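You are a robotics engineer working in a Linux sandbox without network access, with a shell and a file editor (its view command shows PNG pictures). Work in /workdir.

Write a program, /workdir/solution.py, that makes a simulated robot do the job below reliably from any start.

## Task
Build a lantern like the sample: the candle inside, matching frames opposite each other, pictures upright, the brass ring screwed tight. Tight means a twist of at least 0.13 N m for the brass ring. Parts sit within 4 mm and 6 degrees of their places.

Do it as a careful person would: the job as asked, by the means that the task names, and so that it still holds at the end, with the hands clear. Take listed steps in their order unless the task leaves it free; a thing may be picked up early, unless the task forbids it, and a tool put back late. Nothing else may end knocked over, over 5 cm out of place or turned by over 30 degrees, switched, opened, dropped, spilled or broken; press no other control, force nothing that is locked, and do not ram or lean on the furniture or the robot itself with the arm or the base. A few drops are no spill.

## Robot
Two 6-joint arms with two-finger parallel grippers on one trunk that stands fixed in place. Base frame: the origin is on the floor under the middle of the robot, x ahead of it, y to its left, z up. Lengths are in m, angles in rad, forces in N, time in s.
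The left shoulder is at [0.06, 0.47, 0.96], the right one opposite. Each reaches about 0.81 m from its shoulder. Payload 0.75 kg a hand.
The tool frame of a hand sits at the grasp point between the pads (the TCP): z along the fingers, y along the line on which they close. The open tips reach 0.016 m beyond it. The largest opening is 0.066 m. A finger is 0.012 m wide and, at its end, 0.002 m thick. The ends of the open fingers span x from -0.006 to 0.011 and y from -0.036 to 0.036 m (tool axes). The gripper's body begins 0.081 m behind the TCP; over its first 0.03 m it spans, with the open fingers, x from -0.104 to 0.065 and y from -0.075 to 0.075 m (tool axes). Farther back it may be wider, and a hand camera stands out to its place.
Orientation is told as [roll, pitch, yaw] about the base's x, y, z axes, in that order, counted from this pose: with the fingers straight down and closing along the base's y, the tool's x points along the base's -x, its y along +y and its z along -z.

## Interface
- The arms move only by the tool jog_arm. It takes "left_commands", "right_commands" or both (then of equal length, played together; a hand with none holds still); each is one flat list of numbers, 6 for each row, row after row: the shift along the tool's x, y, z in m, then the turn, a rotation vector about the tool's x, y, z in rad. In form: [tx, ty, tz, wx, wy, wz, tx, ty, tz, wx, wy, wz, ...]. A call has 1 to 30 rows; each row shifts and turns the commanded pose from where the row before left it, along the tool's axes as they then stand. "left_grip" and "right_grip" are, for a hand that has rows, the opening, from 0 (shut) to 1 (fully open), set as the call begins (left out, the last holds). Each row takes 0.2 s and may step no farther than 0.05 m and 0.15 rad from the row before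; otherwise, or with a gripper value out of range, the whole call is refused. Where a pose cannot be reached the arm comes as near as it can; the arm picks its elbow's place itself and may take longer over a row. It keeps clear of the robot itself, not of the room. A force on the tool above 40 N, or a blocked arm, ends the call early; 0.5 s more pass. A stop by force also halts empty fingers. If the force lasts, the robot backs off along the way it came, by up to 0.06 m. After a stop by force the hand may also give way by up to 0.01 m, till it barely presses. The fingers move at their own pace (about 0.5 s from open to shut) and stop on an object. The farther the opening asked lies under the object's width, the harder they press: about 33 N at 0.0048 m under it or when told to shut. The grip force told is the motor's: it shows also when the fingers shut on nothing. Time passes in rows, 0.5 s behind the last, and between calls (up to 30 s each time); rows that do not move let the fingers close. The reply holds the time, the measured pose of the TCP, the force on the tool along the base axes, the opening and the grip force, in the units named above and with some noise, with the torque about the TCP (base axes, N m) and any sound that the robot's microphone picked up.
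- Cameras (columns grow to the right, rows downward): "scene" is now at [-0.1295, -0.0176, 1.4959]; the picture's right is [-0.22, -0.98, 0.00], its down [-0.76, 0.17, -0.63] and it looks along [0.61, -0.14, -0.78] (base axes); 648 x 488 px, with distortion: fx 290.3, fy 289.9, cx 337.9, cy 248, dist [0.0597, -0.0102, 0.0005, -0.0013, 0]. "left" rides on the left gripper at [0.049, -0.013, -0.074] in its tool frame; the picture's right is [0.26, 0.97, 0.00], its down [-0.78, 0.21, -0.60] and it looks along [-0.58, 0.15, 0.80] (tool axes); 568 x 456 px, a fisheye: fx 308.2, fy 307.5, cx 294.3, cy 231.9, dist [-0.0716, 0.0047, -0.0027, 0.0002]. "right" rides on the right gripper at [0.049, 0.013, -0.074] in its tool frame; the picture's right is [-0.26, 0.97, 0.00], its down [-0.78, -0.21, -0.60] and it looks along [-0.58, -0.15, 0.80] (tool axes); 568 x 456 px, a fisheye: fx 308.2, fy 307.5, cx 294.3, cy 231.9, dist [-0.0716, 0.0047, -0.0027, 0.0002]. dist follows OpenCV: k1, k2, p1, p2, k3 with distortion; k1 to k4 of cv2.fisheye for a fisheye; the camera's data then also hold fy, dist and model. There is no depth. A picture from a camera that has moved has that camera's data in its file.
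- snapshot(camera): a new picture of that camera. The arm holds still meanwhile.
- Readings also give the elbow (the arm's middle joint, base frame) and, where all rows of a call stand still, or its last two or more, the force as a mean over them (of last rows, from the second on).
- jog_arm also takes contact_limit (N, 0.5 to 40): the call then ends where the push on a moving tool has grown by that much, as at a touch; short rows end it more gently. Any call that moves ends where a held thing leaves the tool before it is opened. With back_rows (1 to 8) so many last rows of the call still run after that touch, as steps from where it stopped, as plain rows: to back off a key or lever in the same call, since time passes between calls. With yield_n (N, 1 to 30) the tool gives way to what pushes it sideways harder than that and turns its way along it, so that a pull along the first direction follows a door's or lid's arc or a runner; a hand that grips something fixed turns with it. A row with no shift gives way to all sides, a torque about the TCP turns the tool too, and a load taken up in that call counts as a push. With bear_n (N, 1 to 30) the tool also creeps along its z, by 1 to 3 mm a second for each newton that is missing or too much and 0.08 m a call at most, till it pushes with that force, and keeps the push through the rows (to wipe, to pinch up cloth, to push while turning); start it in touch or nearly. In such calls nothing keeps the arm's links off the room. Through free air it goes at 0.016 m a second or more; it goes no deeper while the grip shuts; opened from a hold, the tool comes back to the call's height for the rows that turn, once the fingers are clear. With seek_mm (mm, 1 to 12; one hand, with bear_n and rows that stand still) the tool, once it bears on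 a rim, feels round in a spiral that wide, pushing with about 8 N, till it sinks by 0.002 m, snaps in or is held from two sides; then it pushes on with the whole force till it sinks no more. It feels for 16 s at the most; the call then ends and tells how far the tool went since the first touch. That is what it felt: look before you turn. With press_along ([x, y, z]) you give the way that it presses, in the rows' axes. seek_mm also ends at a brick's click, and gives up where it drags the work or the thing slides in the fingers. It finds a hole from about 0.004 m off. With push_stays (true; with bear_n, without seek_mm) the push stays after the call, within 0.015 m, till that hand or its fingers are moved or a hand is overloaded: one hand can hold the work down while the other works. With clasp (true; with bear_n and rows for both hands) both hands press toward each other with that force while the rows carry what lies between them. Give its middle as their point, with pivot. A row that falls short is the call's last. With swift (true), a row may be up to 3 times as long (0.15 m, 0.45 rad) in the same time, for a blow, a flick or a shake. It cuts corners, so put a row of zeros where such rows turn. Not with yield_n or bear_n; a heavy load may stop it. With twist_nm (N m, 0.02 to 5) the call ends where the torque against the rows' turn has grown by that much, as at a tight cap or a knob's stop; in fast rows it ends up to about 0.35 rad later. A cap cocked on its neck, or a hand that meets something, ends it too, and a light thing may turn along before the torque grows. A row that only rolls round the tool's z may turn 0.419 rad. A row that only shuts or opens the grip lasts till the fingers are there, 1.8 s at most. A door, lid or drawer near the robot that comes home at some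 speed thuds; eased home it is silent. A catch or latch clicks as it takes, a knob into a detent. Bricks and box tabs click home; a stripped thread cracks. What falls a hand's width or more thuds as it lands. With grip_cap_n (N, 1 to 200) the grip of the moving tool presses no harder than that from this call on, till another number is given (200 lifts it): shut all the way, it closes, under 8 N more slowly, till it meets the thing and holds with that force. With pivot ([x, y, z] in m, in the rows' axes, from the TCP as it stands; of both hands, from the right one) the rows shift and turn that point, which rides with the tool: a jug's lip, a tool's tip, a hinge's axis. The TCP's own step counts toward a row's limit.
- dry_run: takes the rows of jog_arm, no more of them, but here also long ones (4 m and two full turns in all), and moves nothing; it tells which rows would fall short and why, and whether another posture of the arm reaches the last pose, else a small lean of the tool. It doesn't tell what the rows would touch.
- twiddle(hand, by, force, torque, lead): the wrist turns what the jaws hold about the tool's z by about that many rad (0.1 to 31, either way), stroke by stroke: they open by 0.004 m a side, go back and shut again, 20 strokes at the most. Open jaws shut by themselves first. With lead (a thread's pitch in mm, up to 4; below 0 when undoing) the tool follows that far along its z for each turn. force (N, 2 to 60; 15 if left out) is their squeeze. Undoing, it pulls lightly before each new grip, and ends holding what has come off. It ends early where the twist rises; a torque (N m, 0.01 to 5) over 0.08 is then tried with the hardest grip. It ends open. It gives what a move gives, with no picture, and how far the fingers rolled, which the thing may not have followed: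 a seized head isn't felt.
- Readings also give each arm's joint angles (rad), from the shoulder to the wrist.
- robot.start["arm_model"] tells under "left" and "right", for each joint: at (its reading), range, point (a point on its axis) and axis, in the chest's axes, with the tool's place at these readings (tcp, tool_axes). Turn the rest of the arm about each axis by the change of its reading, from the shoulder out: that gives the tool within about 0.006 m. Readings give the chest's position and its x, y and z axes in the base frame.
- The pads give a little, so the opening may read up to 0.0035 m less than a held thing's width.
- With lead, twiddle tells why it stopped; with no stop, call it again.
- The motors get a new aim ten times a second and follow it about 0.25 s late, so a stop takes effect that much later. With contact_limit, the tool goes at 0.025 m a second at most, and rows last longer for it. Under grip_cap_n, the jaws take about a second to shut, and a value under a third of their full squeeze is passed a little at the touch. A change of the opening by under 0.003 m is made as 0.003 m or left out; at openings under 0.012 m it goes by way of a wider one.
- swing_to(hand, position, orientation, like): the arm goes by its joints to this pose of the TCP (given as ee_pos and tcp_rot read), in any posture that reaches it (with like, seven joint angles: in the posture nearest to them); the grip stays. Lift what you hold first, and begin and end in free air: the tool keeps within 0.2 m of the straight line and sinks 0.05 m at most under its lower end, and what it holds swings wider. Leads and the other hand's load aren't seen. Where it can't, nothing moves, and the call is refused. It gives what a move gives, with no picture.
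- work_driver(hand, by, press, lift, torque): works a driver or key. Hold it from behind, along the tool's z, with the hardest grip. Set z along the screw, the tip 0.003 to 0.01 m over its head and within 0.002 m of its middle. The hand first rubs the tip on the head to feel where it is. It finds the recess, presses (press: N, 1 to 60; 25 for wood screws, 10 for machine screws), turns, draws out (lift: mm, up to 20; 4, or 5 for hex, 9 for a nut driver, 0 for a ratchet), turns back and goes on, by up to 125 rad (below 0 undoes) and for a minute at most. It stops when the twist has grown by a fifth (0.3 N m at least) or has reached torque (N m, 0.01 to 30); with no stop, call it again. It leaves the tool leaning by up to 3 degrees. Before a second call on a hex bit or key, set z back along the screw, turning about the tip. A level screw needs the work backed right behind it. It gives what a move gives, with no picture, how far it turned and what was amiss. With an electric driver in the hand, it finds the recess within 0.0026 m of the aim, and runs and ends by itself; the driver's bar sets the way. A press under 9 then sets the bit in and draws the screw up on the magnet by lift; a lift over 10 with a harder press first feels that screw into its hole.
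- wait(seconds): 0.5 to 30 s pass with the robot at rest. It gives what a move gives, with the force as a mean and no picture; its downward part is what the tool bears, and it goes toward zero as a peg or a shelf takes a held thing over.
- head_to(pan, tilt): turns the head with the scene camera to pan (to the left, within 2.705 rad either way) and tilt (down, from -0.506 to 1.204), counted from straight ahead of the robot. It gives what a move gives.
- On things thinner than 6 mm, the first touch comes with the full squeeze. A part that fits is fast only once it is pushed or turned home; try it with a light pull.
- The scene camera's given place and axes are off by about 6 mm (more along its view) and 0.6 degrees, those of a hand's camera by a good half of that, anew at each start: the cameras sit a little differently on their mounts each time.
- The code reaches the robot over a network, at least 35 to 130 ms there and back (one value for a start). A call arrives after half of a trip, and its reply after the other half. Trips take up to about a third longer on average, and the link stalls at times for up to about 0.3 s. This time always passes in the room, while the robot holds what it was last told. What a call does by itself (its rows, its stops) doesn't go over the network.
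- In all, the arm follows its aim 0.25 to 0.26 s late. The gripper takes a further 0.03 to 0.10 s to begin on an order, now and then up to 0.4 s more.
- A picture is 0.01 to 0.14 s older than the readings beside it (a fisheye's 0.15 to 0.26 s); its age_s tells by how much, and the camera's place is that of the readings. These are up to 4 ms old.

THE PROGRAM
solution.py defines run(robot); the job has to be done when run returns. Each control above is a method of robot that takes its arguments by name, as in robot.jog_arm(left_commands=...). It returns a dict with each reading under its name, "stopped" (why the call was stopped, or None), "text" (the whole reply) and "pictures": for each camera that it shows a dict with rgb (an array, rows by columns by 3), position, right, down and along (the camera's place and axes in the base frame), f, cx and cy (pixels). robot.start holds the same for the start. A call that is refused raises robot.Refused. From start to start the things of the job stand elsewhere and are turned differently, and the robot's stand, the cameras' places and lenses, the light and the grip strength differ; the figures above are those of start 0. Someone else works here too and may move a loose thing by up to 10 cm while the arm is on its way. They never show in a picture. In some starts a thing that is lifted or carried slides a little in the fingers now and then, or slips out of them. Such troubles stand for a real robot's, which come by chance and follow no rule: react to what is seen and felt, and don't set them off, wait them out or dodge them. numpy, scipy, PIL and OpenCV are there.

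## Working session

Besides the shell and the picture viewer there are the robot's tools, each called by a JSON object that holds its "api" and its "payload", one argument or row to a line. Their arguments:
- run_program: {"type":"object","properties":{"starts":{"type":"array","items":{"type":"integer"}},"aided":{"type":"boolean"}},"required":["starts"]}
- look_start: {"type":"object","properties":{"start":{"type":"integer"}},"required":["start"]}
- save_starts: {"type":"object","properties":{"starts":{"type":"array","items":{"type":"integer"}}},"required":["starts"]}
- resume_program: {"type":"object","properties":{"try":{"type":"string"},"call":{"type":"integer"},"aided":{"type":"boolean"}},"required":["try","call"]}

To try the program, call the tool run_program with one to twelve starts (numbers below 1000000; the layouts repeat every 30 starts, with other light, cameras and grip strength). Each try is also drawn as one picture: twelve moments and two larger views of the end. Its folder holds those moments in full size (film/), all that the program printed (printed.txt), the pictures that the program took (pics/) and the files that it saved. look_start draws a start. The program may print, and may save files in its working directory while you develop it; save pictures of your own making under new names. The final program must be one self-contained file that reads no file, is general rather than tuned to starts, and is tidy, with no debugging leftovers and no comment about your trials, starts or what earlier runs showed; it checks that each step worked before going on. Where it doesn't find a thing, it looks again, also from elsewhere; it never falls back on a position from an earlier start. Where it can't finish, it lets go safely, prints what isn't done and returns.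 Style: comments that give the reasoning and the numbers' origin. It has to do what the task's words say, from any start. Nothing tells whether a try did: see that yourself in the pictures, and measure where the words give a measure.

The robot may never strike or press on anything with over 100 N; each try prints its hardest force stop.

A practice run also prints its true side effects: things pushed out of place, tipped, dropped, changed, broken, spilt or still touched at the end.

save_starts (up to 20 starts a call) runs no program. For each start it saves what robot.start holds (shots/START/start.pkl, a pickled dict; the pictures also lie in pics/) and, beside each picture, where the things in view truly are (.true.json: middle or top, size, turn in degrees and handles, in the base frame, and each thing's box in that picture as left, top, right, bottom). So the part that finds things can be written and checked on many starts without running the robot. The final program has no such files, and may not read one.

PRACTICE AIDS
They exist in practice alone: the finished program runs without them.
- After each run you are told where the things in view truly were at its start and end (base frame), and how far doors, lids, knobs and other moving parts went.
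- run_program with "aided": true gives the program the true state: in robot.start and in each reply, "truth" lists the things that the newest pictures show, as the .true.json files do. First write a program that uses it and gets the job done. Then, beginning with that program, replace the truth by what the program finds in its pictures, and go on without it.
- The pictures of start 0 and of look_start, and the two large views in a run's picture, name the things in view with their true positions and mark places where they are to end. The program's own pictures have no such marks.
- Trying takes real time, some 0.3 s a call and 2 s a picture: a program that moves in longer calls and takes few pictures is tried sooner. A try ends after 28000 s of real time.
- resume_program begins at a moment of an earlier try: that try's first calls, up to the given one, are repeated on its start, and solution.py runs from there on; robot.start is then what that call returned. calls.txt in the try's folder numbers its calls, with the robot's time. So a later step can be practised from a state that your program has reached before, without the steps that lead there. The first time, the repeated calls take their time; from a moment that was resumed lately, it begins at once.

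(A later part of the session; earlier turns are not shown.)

```bash
cd /workdir; ls; ls src dev; wc -l src/*
```

```text
__pycache__
bak
dev
pics
runs
shots
solution.py
src
start0
tmp
dev:
dbg.py
dry.py
dryall.sh
e1.py
e10.py
e11.py
e12.py
e2.py
e3.py
e4.py
e5.py
e6.py
e7.py
e8.py
e9.py
fake.py
fit0.py
kin0.py
m.py
mk.sh
mont.py
n.sh
off.py
setup.py
summ.py
tune.py
vis0.py
xk.py
xlib.py

src:
a_geometry.py
b_arm.py
c_shapes.py
d_vision.py
e_survey.py
f_cell.py
g_scout.py
h_job.py
   96 src/a_geometry.py
  294 src/b_arm.py
  244 src/c_shapes.py
  307 src/d_vision.py
   77 src/e_survey.py
  140 src/f_cell.py
  193 src/g_scout.py
  409 src/h_job.py
 1760 total
```

```bash
cd /workdir; cat src/a_geometry.py src/b_arm.py
```

```text
import collections
import functools
import itertools

import cv2
import numpy as np
from scipy.optimize import least_squares
from scipy.spatial import ConvexHull
from scipy.spatial.transform import Rotation

MM = 0.001
DEG = np.pi / 180
X, Y, Z = np.eye(3)


class Trouble(Exception):
    """A step did not work; the message says what was seen or felt."""


# ---------------------------------------------------------------- geometry
# A pose is a 4 x 4 matrix; a twist is a shift and a rotation vector.

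def shift(x=0.0, y=0.0, z=0.0):
    T = np.eye(4)
    T[:3, 3] = x, y, z
    return T


def turn(vector):
    T = np.eye(4)
    T[:3, :3] = cv2.Rodrigues(np.asarray(vector, float))[0]
    return T


def frame(origin, x, y, z):
    T = shift(*origin)
    T[:3, :3] = np.column_stack([x, y, z])
    return T


def twist(six):
    return shift(*six[:3]) @ turn(six[3:])


def twist_of(T):
    return np.r_[T[:3, 3], Rotation.from_matrix(T[:3, :3]).as_rotvec()]


def inv(T):
    return np.linalg.inv(T)


def carry(T, points):
    return np.asarray(points) @ T[:3, :3].T + T[:3, 3]


def unit(v):
    return v / (np.linalg.norm(v, axis=-1, keepdims=True) + 1e-12)


def norm(v):
    return np.linalg.norm(v, axis=-1)


def wrap(angle, period=2 * np.pi):
    return (angle + period / 2) % period - period / 2


def heading(v):
    return np.arctan2(v[1], v[0])


def level(azimuth):
    return np.array([np.cos(azimuth), np.sin(azimuth), 0.0])


def standing(position, yaw):
    return shift(*position) @ turn(yaw * Z)


def spun(T, degrees):
    """A pose, turned about the plumb line by each of some angles."""
    return [standing(T[:3, 3], angle * DEG) @ shift(*-T[:3, 3]) @ T
            for angle in degrees]


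def lean_of(T):
    """The angle between a thing's own z and the vertical."""
    return np.arccos(np.clip(T[2, 2], -1, 1))


def pointing(position, azimuth, tilt):
    """A tool pose with level jaws: the fingers point down, tilted towards
    the azimuth, and the hand's camera is on the side that they come from."""
    return standing(position, azimuth) @ turn((np.pi - tilt) * Y)


# -------------------------------------------------------------------- arms
# Link lengths and joint ranges as robot.start["arm_model"] gives them.
ELBOW = np.array([0.0595, 0.0, 0.3])
FOREARM = 0.3
WRIST_TO_TCP = 0.1998
JOINT_LOW = np.array([-3.054, -1.815, 0.035, -3.054, -1.833, -3.054])
JOINT_HIGH = np.array([3.054, 1.222, 3.107, 3.054, 2.199, 3.054])
STRETCH = 0.598        # shoulder to wrist; the elbow is straight at 0.606
OPENING = 0.066
STIFFNESS = np.array([300, 265, 227, 100, 100, 100])    # N m a radian
STRIDE = 0.025         # of a row in free air


class Arm:
    """One arm, moved in true coordinates.

    Two things lie between a command and the true tool: the dead band of each
    joint, which shows in the readings, and an offset of each joint, which
    shows only in pictures (see Survey). Both are taken out here.
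    """

    def __init__(self, link, hand):
        self.link, self.hand = link, hand
        side = 1 if hand == 'left' else -1
        self.shoulder = np.array([0.06, 0.47 * side, 0.9601])
        self.sense = np.array([-side, 1, 1, -side, 1, -side])
        self.offsets = np.zeros(6)
        self.read(link.robot.start)
        picture = link.robot.start['pictures'][hand]
        self.told_mount = inv(self.fk(self.q)) @ camera_pose(picture)
        self.mount = self.told_mount.copy()
        self.load = None                # the Body in the jaws
        self.hold = np.eye(4)           # and its pose in the tool frame
        self.resume(self.fk(self.q))

    def resume(self, command):
        """Take up from a commanded pose that the robot has set itself."""
        self.command, self.goal = command, self.tool()
        self.aim = self.q.copy()        # the joint readings that are meant
        self.trim = np.zeros(6)         # what feedback has added to them
        self.push = np.zeros(6)         # and what makes the tool press
        self.way = np.zeros(6)          # the edge of its band a joint is at

    def elbow(self, q):
        return (shift(*self.shoulder) @ turn(q[0] * Z) @ turn(q[1] * Y)
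                @ shift(*ELBOW) @ turn(q[2] * Y))

    def fk(self, q):
        return (self.elbow(q) @ shift(z=FOREARM) @ turn(q[3] * Z)
                @ turn(q[4] * Y) @ turn(q[5] * Z) @ shift(z=WRIST_TO_TCP))

    def jacobian(self, q, tip=np.eye(4)):
        back = inv(self.fk(q) @ tip)
        return np.column_stack([twist_of(back @ self.fk(q + d) @ tip) / 1e-6
                                for d in np.eye(6) * 1e-6])

    def wrist(self, T):
        return T[:3, 3] - WRIST_TO_TCP * T[:3, 2]

    def stretch(self, T):
        return norm(self.wrist(T) - self.shoulder)

    def ik(self, T):
        """Joint angles with the elbow up and the wrist bent down."""
        w = self.wrist(T) - self.shoulder
        upper = norm(ELBOW)
        cosine = (w @ w - upper ** 2 - FOREARM ** 2) / (2 * upper * FOREARM)
        bend = np.arccos(np.clip(cosine, -1, 1))
        crank = np.arctan2(ELBOW[0], ELBOW[2])
        rise = np.arctan2(norm(w[:2]), w[2]) - np.arctan2(
            FOREARM * np.sin(bend), upper + FOREARM * np.cos(bend))
        M = (turn(heading(w) * Z) @ turn((rise + bend) * Y)).T @ T
        return np.array([heading(w), rise - crank, bend + crank,
                         np.arctan2(M[1, 2], M[0, 2]),
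                         np.arccos(np.clip(M[2, 2], -1, 1)),
                         np.arctan2(M[2, 1], -M[2, 0])])

    def reaches(self, T, spare=0.0):
        """Whether a true pose is in reach, with some metres to spare, and
        clear of the arm's own foot, its stops and the straight wrist."""
        q = self.ik(T) - self.offsets
        margin = 0.05 + 5 * spare
        return (self.stretch(T) < STRETCH - spare
                and norm(T[:2, 3] - self.shoulder[:2]) > 0.2
                and 0.42 < q[2] < 2.65 - margin
                and q[4] > 0.15 + margin and abs(q[3]) < 2.0
                and (q > JOINT_LOW + margin).all()
                and (q < JOINT_HIGH - margin).all())

    def read(self, reply):
        # Angles are told to 0.1 degree but the TCP's place to 0.1 mm, so the
        # joints are mended to agree with that place.
        q = np.delete(reply[self.hand + '_joint angles'], 2) * self.sense
        T = self.fk(q)
        J = self.jacobian(q)[:3]
        off = T[:3, :3].T @ (reply[self.hand + '_ee_pos'] - T[:3, 3])
        self.q = q + J.T @ np.linalg.solve(J @ J.T + 0.005 * np.eye(3), off)
        self.width = reply[self.hand + '_gripper_width']
        self.squeeze = reply[self.hand + '_finger_force']
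        self.force = np.array(reply[self.hand + '_ft_force'])
        self.torque = np.array(reply[self.hand + '_ft_torque'])

    def tool(self):
        return self.fk(self.q + self.offsets)

    def bodies(self, T, width=None):
        """The hand and the forearm with the tool at a pose: with the jaws
        open so wide, or else as they are and with their load."""
        bodies = [Body('hand', hand_shape(round(width or self.width, 3)), T),
                  Body('forearm', FOREARM_SHAPE, self.elbow(self.ik(T)))]
        if self.load and not width:
            bodies.append(Body('load', self.load.shape, T @ self.hold))
        return bodies

    def raised(self, T, rise):
        """The pose so much higher, drawn in if that is out of reach."""
        T = shift(z=rise) @ T
        w = self.wrist(T) - self.shoulder
        limit = np.sqrt(max((STRETCH - 5 * MM) ** 2 - w[2] ** 2, 0.01))
        return shift(*w[:2] * min(limit / norm(w[:2]) - 1, 0)) @ T

    def above(self, T, lift):
        """The pose so much higher. Where the reach ends it lies aside by up
        to a fifth of that, along the jaws' line: there the parts leave room."""
        aside = T[:3, 1] * np.sign(T[:3, 1] @ (self.shoulder - T[:3, 3]))
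        for share in np.linspace(0, 0.2, 5):
            high = shift(*lift * (Z + share * aside)) @ T
            if self.reaches(high, 8 * MM):
                break
        return high

    def swing(self, T):
        """Go by the joints. This also ties the command to a known pose."""
        rpy = Rotation.from_matrix(T[:3, :3] @ np.diag([-1, 1, -1]))
        self.link.call('swing_to', hand=self.hand, position=T[:3, 3].tolist(),
                       orientation=rpy.as_euler('xyz').tolist())
        self.resume(T)

    def line(self, start, goal, step):
        """Poses from start to goal, or None if one is out of reach. The wrist
        goes straight, since that line never leaves the ball of reach."""
        spin = twist_of(inv(start) @ goal)[3:]
        length = norm(goal[:3, 3] - start[:3, 3])
        a, b = self.wrist(start), self.wrist(goal)
        spins = [spin]
        if norm(spin) > 1.5:            # the wrist's stop may be in the way
            spins.append(spin - 2 * np.pi * unit(spin))
        for spin in spins:
            count = int(np.ceil(max(length, norm(spin) / 4, 1e-6) / step))
            poses = []
            for s in np.arange(1, count + 1) / count:
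                T = start @ turn(s * spin)
                T[:3, 3] = a + s * (b - a) + WRIST_TO_TCP * T[:3, 2]
                poses.append(T)
            joints = np.array([self.ik(T) for T in [start] + poses])
            if (abs(np.diff(joints, axis=0)).max() < 0.7
                    and all(self.reaches(T, -3 * MM) for T in poses[1:])
                    and self.reaches(goal, -3 * MM)):
                return poses
        return None

    def play(self, commands, **options):
        """Send commanded poses as rows; True if they all ran."""
        rows = []
        for T in commands:
            six = twist_of(inv(self.command) @ T)
            count = int(max(norm(six[:3]) / 0.048, norm(six[3:]) / 0.14)) + 1
            start = self.command
            for s in np.arange(1, count + 1) / count:
                ahead = start @ twist(s * six)
                rows.append(twist_of(inv(self.command) @ ahead))
                self.command = ahead
        for first in range(0, len(rows), 30):
            options[self.hand + '_commands'] = np.ravel(
                rows[first:first + 30]).tolist()
            reply = self.link.call('jog_arm', **options)
            if reply['stopped'] or 'out of reach' in reply['text']:
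                self.resume(self.fk(self.q))
                return False
        return True

    def band(self, q):
        """Friction leaves each joint anywhere in a band beside its command.
        These are the bands' middles and half widths (rad), fitted to logged
        moves. The shoulder's grows with the lever of the arm's weight."""
        T = self.fk(q)
        middle = (0.35 * self.elbow(q)[:3, 3] + 0.4 * self.wrist(T)
                  + 0.25 * T[:3, 3])
        lever = (middle - self.shoulder) @ level(q[0])
        return (np.array([0.8, 4 + 50 * lever, 6.5, 0, 0.5, 0]) * 1e-3,
                np.array([2.3, 6 + 35 * lever, 7, 2.5, 2.5, 2.5]) * 1e-3)

    def drive(self, aims, rest, **options):
        """Take the joints through a list of readings, then rest for some
        rows. The command of a joint that reverses jumps across its band."""
        commands = []
        for aim in aims:
            moving = abs(aim - self.aim) > 4e-4
            way = np.where(moving, np.sign(aim - self.aim), self.way)
            middle, half = self.band(aim)
            if not commands and (way != self.way).any():
                commands.append(self.fk(self.aim - middle + way * half))
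            self.way, self.aim = way, np.where(moving, aim, self.aim)
            commands.append(self.fk(self.aim - middle + way * half))
        if not self.play(commands + commands[-1:] * rest, **options):
            raise Trouble(f'the {self.hand} arm was stopped on its way')

    def path(self, start, goals, step=STRIDE):
        """Poses through the goals, with a halt at each corner, which the
        lagging arm would cut otherwise."""
        poses = []
        for a, b in zip([start, *goals], goals):
            leg = self.line(a, b, step)
            if leg is None:
                return None
            poses += [a] + leg
        return poses

    def move(self, *goals, step=STRIDE, rest=0, **options):
        """Go through true poses, by so many metres a row. A goal beyond a
        contact is a gentle push, of about 0.4 N a millimetre."""
        poses = self.path(self.goal, goals, step)
        if poses is None:
            raise Trouble(f'a pose is out of reach of the {self.hand} arm')
        self.goal = poses[-1]
        extra = self.trim + self.push - self.offsets
        self.drive([self.ik(T) + extra for T in poses[1:]], rest, **options)

    def miss(self, tip=np.eye(4)):
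        """The twist from a point that rides with the tool to its goal."""
        return twist_of(inv(self.tool() @ tip) @ self.goal @ tip)

    def learn(self, gain, tip=np.eye(4)):
        """Trim the next moves by a share of what the last one has missed.
        Errors that hardly move the point are scatter, and are left."""
        weight = np.array([1, 1, 1, 0.1, 0.1, 0.1])
        J = weight[:, None] * self.jacobian(self.q, tip)
        self.trim += np.linalg.solve(J.T @ J + 6e-4 * np.eye(6),
                                     J.T @ (weight * gain * self.miss(tip)))

    def glide(self, goals, tip=np.eye(4)):
        """Come down through goals in a row, in free air. The joints then
        keep their ways, so that their misses stay alike and can be trimmed
        away, down to the 0.5 mm by which each row scatters."""
        for goal in goals:
            self.move(goal, step=0.008, rest=1)
            # A stretched arm misses its height by up to 9 mm.
            if (self.tool() - goal)[2, 3] > 14 * MM:
                raise Trouble(f'the {self.hand} hand has met something')
            self.learn(0.5, tip)

    def press(self, force):
        """Bear straight down on what the tool touches, from now on. A lower
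        goal would also shove it outward, by 0.6 mm a millimetre; so each
        joint is set back by just the torque that this force asks of it."""
        J = self.jacobian(self.q)[:3]
        self.push = -force * self.tool()[2, :3] @ J / STIFFNESS
        self.move(self.goal, rest=2)

    def roll(self, angle):
        """Turn the last joint alone, so that the others keep up their push."""
        self.goal = self.goal @ turn(angle * Z)
        self.drive([self.aim + angle * np.eye(6)[5]], 0)

    def grip(self, width):
        """Set the jaws' opening (m); 0 shuts them on what is between."""
        self.play([self.command], grip_cap_n=200,
                  **{self.hand + '_grip': float(min(width / OPENING, 1))})


def camera_pose(picture):
    T = frame(picture['position'], picture['right'], picture['down'],
              picture['along'])
    return twist(twist_of(T))


class Link:
    """The robot, with the arms' readings kept up to date."""

    def __init__(self, robot):
        self.robot = robot
        self.arms = [Arm(self, 'left'), Arm(self, 'right')]

    def call(self, name, **arguments):
        try:
            reply = getattr(self.robot, name)(**arguments)
        except self.robot.Refused as refusal:
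            raise Trouble(f'{name} was refused: {refusal}') from None
        if 'left_ee_pos' in reply:
            for arm in self.arms:
                arm.read(reply)
        return reply
```

```bash
cd /workdir; cat src/c_shapes.py src/d_vision.py
```

```text
# ------------------------------------------------------------------ shapes

def box(length, width, low, high, x=0.0, y=0.0):
    return [(x + i * length / 2, y + j * width / 2, z)
            for i in (-1, 1) for j in (-1, 1) for z in (low, high)]


class Shape:
    """A rigid model: convex solids, which hide and block, and points along
    its edges, which are sought in pictures. Each point has the way its edge
    runs, the normals of the two faces that meet there, and a colour. A point
    with a radius lies on the centre line of a round part instead."""

    def __init__(self):
        self.solids, self.corners, self.colours = [], [], []
        self.points = np.zeros((0, 13))
        self.dots = np.zeros((0, 3))        # along the solids' edges

    def point(self, at, along, first, second, colour, radius=0.0):
        self.points = np.vstack([self.points,
                                 np.r_[at, along, first, second, radius]])
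        self.colours.append(colour)

    def edge(self, a, b, first, second, colour, radius=0.0, pitch=4 * MM):
        a, b = np.array(a), np.array(b)
        inset = 2.5 * MM / norm(b - a)          # blur rounds the corners off
        for s in np.linspace(inset, 1 - inset, int(norm(b - a) / pitch) + 1):
            self.point(a + s * (b - a), unit(b - a), first, second, colour,
                       radius)

    def solid(self, corners, colour=None):
        hull = ConvexHull(corners)
        self.corners.append(np.array(corners))
        self.solids.append(np.unique(hull.equations.round(6), axis=0))
        normals = hull.equations[:, :3]
        for i, others in enumerate(hull.neighbors):
            for k, j in enumerate(others):
                if i < j and normals[i] @ normals[j] < 0.99:
                    a, b = hull.points[np.delete(hull.simplices[i], k)]
                    self.dots = np.vstack([self.dots, np.linspace(
                        a, b, int(norm(b - a) / 0.015) + 2)])
                    if colour and norm(b - a) > 7 * MM:
                        self.edge(a, b, normals[i], normals[j], colour)
        self.dots = np.unique(self.dots.round(5), axis=0)
        self.middle = self.dots.mean(axis=0)
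        self.radius = norm(self.dots - self.middle).max()
        return self

    def outside(self, points):
        """How far the nearest point lies outside (less, off a corner)."""
        return min((planes[:, :3] @ points.T + planes[:, 3:]).max(0).min()
                   for planes in self.solids)

    def hole(self, T, length, width, colour):
        """The rim of an oblong hole in the face that is T's x-y plane."""
        corners = carry(T, [(i * length / 2, j * width / 2, 0) for i, j in
                            ((-1, -1), (1, -1), (1, 1), (-1, 1))])
        for a, b in zip(corners, np.roll(corners, -1, axis=0)):
            self.edge(a, b, T[:3, 2], np.cross(T[:3, 2], unit(b - a)), colour)

    def rim(self, radius, z, face, outward, colour):
        for angle in np.arange(32) * np.pi / 16:
            out = level(angle)
            self.point(radius * out + z * Z, np.cross(Z, out), face * Z,
                       outward * out, colour)

    def cylinder(self, radius, low, high, colour, top_colour):
        self.solid([radius * level(angle) + z * Z for z in (low, high)
                    for angle in np.arange(12) * np.pi / 6])
        self.rim(radius, low, -1, 1, colour)
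        self.rim(radius, high, 1, 1, top_colour)
        for side in (-1, 1):
            self.edge(low * Z, high * Z, Z, Z, colour, side * radius, 2 * MM)
        return self

    def add(self, other, T):
        for corners in other.corners:
            self.solid(carry(T, corners))
        points = other.points.copy()
        for k in range(0, 12, 3):
            points[:, k:k + 3] = points[:, k:k + 3] @ T[:3, :3].T
        points[:, :3] += T[:3, 3]
        self.points = np.vstack([self.points, points])
        self.colours += other.colours
        return self


class Body:
    """A shape at a pose. Its doubt is the spread of the twist, in its own
    axes, by which that pose may be wrong."""

    def __init__(self, name, shape, T, doubt=None):
        self.name, self.shape, self.doubt = name, shape, doubt
        self.riders = []        # the bodies that stand in it and move with it
        self.support = 0.0      # the share of its edges that a fit has found
        self.relabel(T)

    def relabel(self, T):
        """Call another of a symmetrical body's equal poses its own."""
        self._T = T

    @property
    def T(self):
        return self._T

    @T.setter
    def T(self, T):
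        for rider in self.riders:
            rider.T = T @ inv(self._T) @ rider.T
        self._T = T

    def whole(self, doubt):
        """This body and its riders as one."""
        shape = Shape().add(self.shape, np.eye(4))
        for rider in self.riders:
            shape.add(rider.shape, inv(self.T) @ rider.T)
        return Body(self.name, shape, self.T, doubt)

    def gap(self, other):
        """About how far two bodies are apart; below 0 if they overlap."""
        a, b = self.shape, other.shape
        apart = (norm(carry(self.T, a.middle) - carry(other.T, b.middle))
                 - a.radius - b.radius)
        if apart > 0.04:
            return apart
        T = inv(self.T) @ other.T
        return min(a.outside(carry(T, b.dots)),
                   b.outside(carry(inv(T), a.dots)))


# The parts' measures (m), taken from close pictures. Each has its origin in
# the middle of its underside.
TABLE, TRAY_FLOOR = 0.75, 0.756
BASE_SIDE, BASE_HIGH = 0.136, 0.026
HOLES_AT, HOLE_DEEP = 0.050, 0.012      # sockets and slots, from the middle
POST_SIDE, POST_LONG = 0.016, 0.116
FRAME_WIDE, FRAME_THICK, FRAME_LONG = 0.076, 0.012, 0.114
CANDLE_RADIUS, CANDLE_LONG = 0.019, 0.060
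WINDOW, WINDOW_AT = (0.056, 0.086), 0.061
CAP_SIDE, CAP_TOP, STUD_TOP = 0.036, 0.059, 0.067
EAVE_AT, SKIRT_DEEP = 0.011, 0.008
NUT_RADIUS, NUT_HIGH = 0.012, 0.011
EYE_AT, EYE_RADIUS, WIRE_RADIUS = 0.0295, 0.015, 0.0028
QUARTERS = [turn(k * np.pi / 2 * Z) for k in range(4)]
HALVES = QUARTERS[::2]


def base_shape():
    shape = Shape().solid(box(BASE_SIDE, BASE_SIDE, 0, BASE_HIGH), 'wood')
    for quarter in QUARTERS:
        shape.hole(quarter @ shift(HOLES_AT, HOLES_AT, BASE_HIGH),
                   0.0167, 0.0167, 'wood')
        shape.hole(quarter @ shift(0, HOLES_AT, BASE_HIGH),
                   0.0767, 0.0127, 'wood')
    shape.rim(0.0196, BASE_HIGH, 1, -1, 'wood')
    return shape


def chamfered(length, width, high):
    """A bar whose ends taper by 1 mm a side over their last 2 mm."""
    return (box(length, width, 2 * MM, high - 2 * MM)
            + box(length - 2 * MM, width - 2 * MM, 0, high))


def frame_shape(colour):
    """Four rails round a clear pane, whose picture hides its middle."""
    whole = Shape().solid(chamfered(FRAME_WIDE, FRAME_THICK, FRAME_LONG), colour)
    shape = Shape()
    shape.points, shape.colours = whole.points, whole.colours
    low, high = WINDOW_AT + np.array([-0.5, 0.5]) * WINDOW[1]
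    rail = (FRAME_WIDE - WINDOW[0]) / 2
    for side in (-1, 1):
        shape.hole(shift(0, side * FRAME_THICK / 2, WINDOW_AT)
                   @ turn(-side * np.pi / 2 * X), *WINDOW, colour)
        shape.solid(box(rail, FRAME_THICK, 1 * MM, FRAME_LONG - 1 * MM,
                        side * (FRAME_WIDE - rail) / 2))
    for ends in ((1 * MM, low), (high, FRAME_LONG - 1 * MM)):
        shape.solid(box(FRAME_WIDE, FRAME_THICK, *ends))
    return shape.solid(box(0.036, 1 * MM, low + 0.02, high - 0.02))


def roof_shape():
    shape = Shape().solid(box(0.146, 0.146, EAVE_AT, 0.014)
                          + box(CAP_SIDE, CAP_SIDE, 0.040, 0.040), 'red')
    shape.solid(box(0.136, 0.136, 0, EAVE_AT))
    shape.solid(box(CAP_SIDE, CAP_SIDE, 0.040, CAP_TOP), 'white')
    return shape.solid(box(0.004, 0.004, CAP_TOP, STUD_TOP))


def ring_shape():
    """An eye nut: the eye stands on the nut, in the x-z plane."""
    shape = Shape().cylinder(NUT_RADIUS, 0, NUT_HIGH, 'brass', 'brass')
    for angle in np.linspace(-70, 250, 28) * DEG:
        out = np.array([np.cos(angle), 0, np.sin(angle)])
        for side in (-1, 1):
            shape.point(EYE_AT * Z + EYE_RADIUS * out, np.cross(Y, out), Z, Z,
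                        'brass', side * WIRE_RADIUS)
    # The eye hides nothing of itself, so its solid is a mere leaf.
    return shape.solid([EYE_AT * Z + side * 0.2 * MM * Y
                        + (EYE_RADIUS + WIRE_RADIUS) * level(angle)[[0, 2, 1]]
                        for angle in np.arange(8) * np.pi / 4
                        for side in (-1, 1)])


def finger_shape(width):
    """The fingers in the tool frame, so far apart. Their measures (mm), and
    those of the rest of the hand, are from the other hand's pictures."""
    shape = Shape()
    for side in (-1, 1):
        shape.solid([(x * MM, side * (width / 2 + y * MM), z * MM)
                     for xs, ys, z in (((-4, 9), (0, 2), 16),
                                       ((-23, 27), (1, 25), -42),
                                       ((-17, 21), (3, 27), -81))
                     for x in xs for y in ys])
    return shape


@functools.lru_cache(None)
def hand_shape(width):
    """The fingers with the rail, the camera, the bracket and the wrist."""
    shape = finger_shape(width)
    for length, wide, low, high, x in ((58, 146, -102, -81, -1),
                                       (28, 52, -88, -66, 52),
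                                       (80, 50, -137, -95, -70),
                                       (66, 66, -225, -102, 0)):
        shape.solid(np.array(box(length, wide, low, high, x)) * MM)
    return shape


BASE, ROOF, RING = base_shape(), roof_shape(), ring_shape()
POST = Shape().solid(chamfered(POST_SIDE, POST_SIDE, POST_LONG), 'red')
FRAMES = {colour: frame_shape(colour) for colour in ('white', 'green')}
CANDLE = Shape().cylinder(CANDLE_RADIUS, 0, CANDLE_LONG, 'tan', 'cream')
# The sample is known by its roof, which its pedestal lifts to this height.
SAMPLE_ROOF = 0.897
SAMPLE = (Shape().add(ROOF, np.eye(4)).add(RING, shift(z=CAP_TOP))
          .solid(box(0.14, 0.14, TABLE - SAMPLE_ROOF, 0)))
FOREARM_SHAPE = Shape().solid(box(0.07, 0.07, -0.03, FOREARM))
BOARD = Shape().solid(box(0.19, 0.21, 0, 0.018))
# The board's x runs from the frames to the posts, its y along their rows.
POST_PLACES = [shift(0.058, k * 0.052, 0.007) for k in (-1.5, -0.5, 0.5, 1.5)]
FRAME_PLACES = [shift(-0.093) @ place for place in POST_PLACES]


# ------------------------------------------------------------------ seeing

def soft(x):
    return 0.5 + 0.5 * np.tanh(x)


class View:
    """A hand camera's picture, with the pose that it was taken from."""

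    def __init__(self, picture, T, doubt):
        self.T, self.doubt = T, doubt
        self.focal = np.array([picture['f'], picture['fy']], np.float32)
        self.centre = np.array([picture['cx'], picture['cy']], np.float32)
        self.lens = [float(k) for k in picture['dist']]
        self.rgb = cv2.GaussianBlur(picture['rgb'].astype(np.float32) + 6,
                                    (0, 0), 0.6)
        rows, columns = np.indices(self.rgb.shape[:2])
        # The fisheye's picture ends in a circle of some 290 px.
        self.free = (np.hypot(columns - self.centre[0], rows - self.centre[1])
                     < 280).astype(np.uint8)
        self.free[:4] = self.free[-4:] = self.free[:, :4] = self.free[:, -4:] = 0
        self.near = []          # bodies that hide things from this camera
        self.likes, self.maps = {}, {}

    def project(self, P):
        """Pixels of points in the camera's axes (OpenCV's fisheye model)."""
        r = np.hypot(P[..., 0], P[..., 1]) + 1e-9
        angle = np.minimum(np.arctan2(r, P[..., 2]), 1.5)
        a2, k = angle * angle, self.lens
        bent = angle * (1 + a2 * (k[0] + a2 * (k[1] + a2 * (k[2] + a2 * k[3]))))
        return P[..., :2] * (bent / r)[..., None] * self.focal + self.centre

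    def index(self, pixels):
        high, wide = self.free.shape
        return ((pixels[..., 1] + 0.5).astype(np.int32).clip(0, high - 1),
                (pixels[..., 0] + 0.5).astype(np.int32).clip(0, wide - 1))

    def blank(self, shape, T):
        """Leave out the part of the picture that a shape covers."""
        for corners in shape.corners:
            P = carry(inv(self.T) @ T, corners)
            P = np.vstack([(P[:, None] * s + P * (1 - s)).reshape(-1, 3)
                           for s in (0.15, 0.3, 0.5)])
            P = P[P[:, 2] > 0.3 * norm(P)]
            if len(P):
                outline = cv2.convexHull(self.project(P).astype(np.int32))
                cv2.fillConvexPoly(self.free, outline, 0)
                cv2.polylines(self.free, [outline], True, 0, 9)

    def like(self, colour):
        """How much each pixel looks like a colour, from 0 to 1. Ratios of the
        channels are used, since light and exposure vary; the limits lie
        midway between the parts' colours and those of their surroundings."""
        if colour not in self.likes:
            r, g, b = cv2.split(cv2.log(self.rgb))
            rg, gb = r - g, g - b
            if colour == 'red':
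                like = soft((rg - 0.62) / 0.2)
            elif colour == 'green':
                like = soft((-rg - 0.2) / 0.15)
            elif colour == 'brass':
                like = soft((gb - rg - 0.32) / 0.1) * soft((0.4 - abs(rg - 0.25)) / 0.1)
            elif colour == 'white':
                like = soft((0.3 - abs(rg + gb)) / 0.12) * soft((g - 4) / 0.3)
            elif colour == 'cream':
                like = (soft((0.3 - abs(rg + gb)) / 0.08)
                        * soft((g - cv2.blur(g, (61, 61)) - 0.15) / 0.1))
            elif colour == 'tan':
                like = soft((0.14 - abs(gb - 0.33)) / 0.05) * soft((0.3 - rg) / 0.06)
            else:       # the base's wood, which is brighter than its holes
                like = (soft((rg + gb - 0.35) / 0.15) * soft((0.7 - rg) / 0.15)
                        * soft((r - cv2.blur(r, (13, 13))) / 0.06 + 0.5))
            self.likes[colour] = like.astype(np.float32)
        return self.likes[colour]

    def spots(self, colour, height):
        """The places, at a height, of the largest patches of a colour."""
        patches = cv2.morphologyEx((self.like(colour) > 0.5) * self.free,
                                   cv2.MORPH_CLOSE, np.ones((7, 7)))
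        _, _, sizes, middles = cv2.connectedComponentsWithStats(patches)
        found = []
        for k in np.argsort(-sizes[1:, 4])[:6] + 1:
            ray = self.T[:3, :3] @ np.r_[cv2.fisheye.undistortPoints(
                ((middles[k] - self.centre) / self.focal)[None, None],
                np.eye(3), np.array(self.lens)).ravel(), 1]
            if sizes[k, 4] > 30 and ray[2] < 0:
                found.append(self.T[:3, 3] + ray * (height - self.T[2, 3]) / ray[2])
        return found

    def edge_maps(self, colour):
        """For 12 outward directions, how near each pixel is to such an edge
        of that colour. They serve the coarse search."""
        if colour not in self.maps:
            like, size = self.like(colour), self.free.shape[::-1]
            smooth = cv2.GaussianBlur(self.rgb, (0, 0), 0.8)
            bright = smooth.mean(axis=2) + 20
            dx = cv2.Sobel(smooth, cv2.CV_32F, 1, 0) / 4
            dy = cv2.Sobel(smooth, cv2.CV_32F, 0, 1) / 4
            maps = []
            for angle in np.arange(12) * np.pi / 6:
                c, s = float(np.cos(angle)), float(np.sin(angle))
                across = cv2.transform(abs(dx * c + dy * s)
                                       - 0.6 * abs(dy * c - dx * s),
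                                       np.ones((1, 3)) / 2)
                inner, outer = [cv2.warpAffine(
                    like, np.array([[1, 0, k * c], [0, 1, k * s]]), size)
                    for k in (2, -2)]
                weight = edge_weight(across.clip(0) / bright, inner, outer)
                weight = cv2.dilate(weight * self.free, np.ones((3, 3)))
                maps.append(cv2.GaussianBlur(weight, (0, 0), 1.5))
            self.maps[colour] = np.array(maps)
        return self.maps[colour]

    def outline(self, shape, T, others=(), every=1):
        """The edge points of a shape that should show from here: their places
        in its own axes, pixels, outward normals in the picture and colours."""
        points = shape.points[::every]
        P, along, first, second = (points[:, k:k + 3] for k in (0, 3, 6, 9))
        radius = points[:, 12:]
        eye = carry(inv(T), self.T[:3, 3])
        sight = unit(eye - P)
        facing = np.column_stack([(first * sight).sum(1),
                                  (second * sight).sum(1)])
        # Outward is away from the face that is turned most to the camera,
        # and always away from a top face.
        own = (facing[:, 0] > facing[:, 1]) | ((first[:, 2] > 0.99)
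                                               & (facing[:, 0] > 0.1))
        out = np.where(own[:, None], second, first)
        out -= (out * first).sum(1)[:, None] * first * own[:, None]
        out -= (out * second).sum(1)[:, None] * second * ~own[:, None]
        side = unit(np.cross(along, sight))
        slope = radius / norm(eye - P)[:, None]
        P = P + radius * (side * np.sqrt(1 - slope ** 2) + sight * slope)
        out = np.where(radius != 0, side * np.sign(radius), out)
        # A crease between two faces in view stands out only if it is sharp,
        # and if neither face is seen at a graze.
        crease = (facing.min(1) > 0.1) & ((first * second).sum(1) < 0.3)
        shown = np.where(radius[:, 0] != 0, abs((along * sight).sum(1)) < 0.96,
                         crease | (facing.prod(1) < 0))
        shown &= ~hidden(shape, eye, P)
        for other in (*others, *self.near):
            to_other = inv(other.T) @ T
            shown &= ~hidden(other.shape, carry(to_other, eye),
                             carry(to_other, P))
        to_camera = inv(self.T) @ T
        pixels, ahead, beside = (self.project(carry(to_camera, P + 1e-4 * d))
                                 for d in (0, along, out))
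        normals = unit(ahead - pixels)[:, ::-1] * [-1, 1]
        normals *= np.sign(((beside - pixels) * normals).sum(1))[:, None]
        colours = np.array(shape.colours[::every])
        return P[shown], pixels[shown], normals[shown], colours[shown]

    def edges_across(self, pixels, normals, colours, reach):
        """Where edges cross each normal within reach (px), and their worth."""
        steps = np.arange(-reach - 2, reach + 2.1, 0.5)
        line = pixels[:, None] + normals[:, None] * steps[:, None]
        sideways = normals[:, None, ::-1] * [-1.3, 1.3]

        def sample(picture):
            return sum(cv2.remap(picture, (line + k * sideways).astype(np.float32),
                                 None, cv2.INTER_CUBIC) for k in (-1, 0, 1)) / 3

        rgb, like = sample(self.rgb), np.zeros(line.shape[:2])
        for colour in set(colours):
            like[colours == colour] = sample(self.like(colour))[colours == colour]
        rise = norm(rgb[:, 4:] - rgb[:, :-4])
        before, peak, after = rise[:, 1:-3], rise[:, 2:-2], rise[:, 3:-1]
        at = steps[4:-4] + 0.25 * (before - after) / np.minimum(
            before - 2 * peak + after, -1e-6)
        worth = edge_weight(peak / (rgb[:, 4:-4].mean(axis=2) + 20),
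                            like[:, :-8], like[:, 8:])
        worth *= ((peak >= before) & (peak > after)
                  & self.free[self.index(line[:, 4:-4])].astype(bool))
        return at.clip(-reach - 1, reach + 1), worth.clip(0)


def edge_weight(contrast, inner, outer):
    """An edge counts if it stands out of the grain and has the part's colour
    inside, and the more if it has another colour outside."""
    square = contrast * contrast
    return square / (square + 0.012) * inner * (1 - 0.6 * outer)


def hidden(shape, eye, points):
    """Which points lie behind one of a shape's solids, seen from the eye."""
    result = np.zeros(len(points), bool)
    for planes in shape.solids:
        start = planes[:, :3] @ eye + planes[:, 3] + 0.3 * MM
        rate = (points - eye) @ planes[:, :3].T + 1e-12
        s = -start / rate
        result |= (np.where(rate < 0, s, 0).max(1).clip(0)
                   < np.where(rate > 0, s, 1).min(1).clip(None, 1))
    return result


def sliding(P, gradients):
    """How pixels move along their normals with a twist of the points."""
    return np.hstack([gradients, np.cross(P, gradients)])


def fit(views, bodies, others=(), reach=6):
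    """Move bodies and cameras, within their doubts, till the bodies' edges lie
    on the pictures' edges. Each point is drawn to all edges near it, by their
    worth, and "near" shrinks round by round, so that a wrong edge next to the
    right one does no harm. A last unknown takes up the 0.3 px by which blur
    shifts all edges in or out. Returns the covariance of the twists."""
    movers = list(bodies) + list(views)
    starts = [mover.T for mover in movers]
    prior = 1 / np.concatenate([mover.doubt for mover in movers] + [[0.3]]) ** 2
    for reach in (reach, max(reach / 2, 3), 2, 2):
        blocks, masked = [], np.zeros(len(bodies))
        for v, view in enumerate(views, len(bodies)):
            for b, body in enumerate(bodies):
                rest = [o for o in (*bodies, *others) if o is not body]
                found = view.outline(body.shape, body.T, rest)
                free = view.free[view.index(found[1])] > 0
                masked[b] += (~free).sum()
                if not free.any():
                    continue
                P, pixels, normals, colours = (a[free] for a in found)
                to_camera = inv(view.T) @ body.T
                C = carry(to_camera, P)
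                G = np.column_stack([((view.project(C + d) - pixels) * normals)
                                     .sum(1) / 1e-6 for d in np.eye(3) * 1e-6])
                J = np.zeros((len(P), len(prior)))
                J[:, -1] = 1
                J[:, 6 * b:6 * b + 6] = sliding(P, G @ to_camera[:3, :3])
                J[:, 6 * v:6 * v + 6] = -sliding(C, G)
                blocks.append((J, np.full(len(P), b), *view.edges_across(
                    pixels, normals, colours, reach)))
        if not blocks:
            for body in bodies:
                body.support = 0
            return np.diag(1 / prior[:-1])
        J, owner, at, worth = (np.concatenate(a) for a in zip(*blocks))
        done = np.concatenate([twist_of(inv(start) @ mover.T)
                               for start, mover in zip(starts, movers)] + [[0]])
        x = np.zeros(len(prior))
        for near in np.geomspace(reach / 2, max(reach / 5, 0.6), 8):
            pull = worth * np.exp(-0.5 * ((at - (J @ x)[:, None]) / near) ** 2)
            total = pull.sum(1) + 1e-9
            weight = total / (total + 0.15) / max(near, 1)
            H = J.T @ (J * weight[:, None]) + np.diag(prior)
            x = np.linalg.solve(
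                H, J.T @ (weight * (pull * at).sum(1) / total) - prior * done)
        for mover, six in zip(movers, x[:-1].reshape(-1, 6)):
            mover.T = mover.T @ twist(six)
    for b, body in enumerate(bodies):
        # A few points fit anywhere, so those out of view count a little too.
        hits = (total[owner == b] / 0.2).clip(0, 1)
        body.support = hits.sum() / (len(hits) + 0.15 * masked[b] + 15)
    return np.linalg.inv(H)[:-1, :-1]


def scan(views, shape, poses, span, others=(), count=4):
    """The likeliest places of a shape that has one of the poses, shifted on
    the table by up to span."""
    step = 0.01 * norm(poses[0][:3, 3] - views[0].T[:3, 3])     # about 3 px
    tile = min(span, 0.04)
    ticks = np.arange(-tile, tile + step / 2, step)
    grid = np.array([(x, y, 0) for x in ticks for y in ticks])
    tiles = int(np.ceil(span / tile - 0.01))
    middles = (2 * np.arange(tiles) - tiles + 1) * tile
    every = len(shape.points) // 250 + 1
    found = []
    for x, y, pose in itertools.product(middles, middles, poses):
        T = shift(x, y) @ pose
        score, shown = np.zeros(len(grid)), np.zeros(len(grid))
        for view in views:
            P, _, normals, colours = view.outline(shape, T, others, every)
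            index = view.index(view.project(
                carry(inv(view.T) @ T, P).astype(np.float32)[:, None]
                + (grid @ view.T[:3, :3]).astype(np.float32)))
            way = np.round(heading(normals.T) * 6 / np.pi).astype(int) % 12
            for colour in set(colours):
                mine = colours == colour
                score += view.edge_maps(colour)[
                    way[mine, None], index[0][mine], index[1][mine]].sum(0)
            shown += 0.7 * view.free[index].sum(0) + 0.3 * len(P)
        score /= shown + 30
        found.append((score.max(), shift(*grid[score.argmax()]) @ T))
    best = []
    for _, T in sorted(found, key=lambda f: -f[0]):
        if len(best) < count and all(
                norm(twist_of(inv(B) @ T) * [1, 1, 1, 0.03, 0.03, 0.03]) > 0.012
                for B in best):
            best.append(T)
    return best


def find(views, body, span, poses=None, others=()):
    """Scan for a body round its pose, or round some other poses, fit the
    likeliest places and keep the best. Returns the fit's covariance."""
    cameras = [view.T for view in views]
    trials = []
    poses = poses or [body.T]
    for T in scan(views, body.shape, poses, span, others) if span else poses:
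        body.T = T
        cov = fit(views, [body], others)
        trials.append((body.support, body.T, cov, [view.T for view in views]))
        for view, T in zip(views, cameras):
            view.T = T
    body.support, body.T, cov, cameras = max(trials, key=lambda t: t[0])
    for view, T in zip(views, cameras):
        view.T = T
    return cov
```

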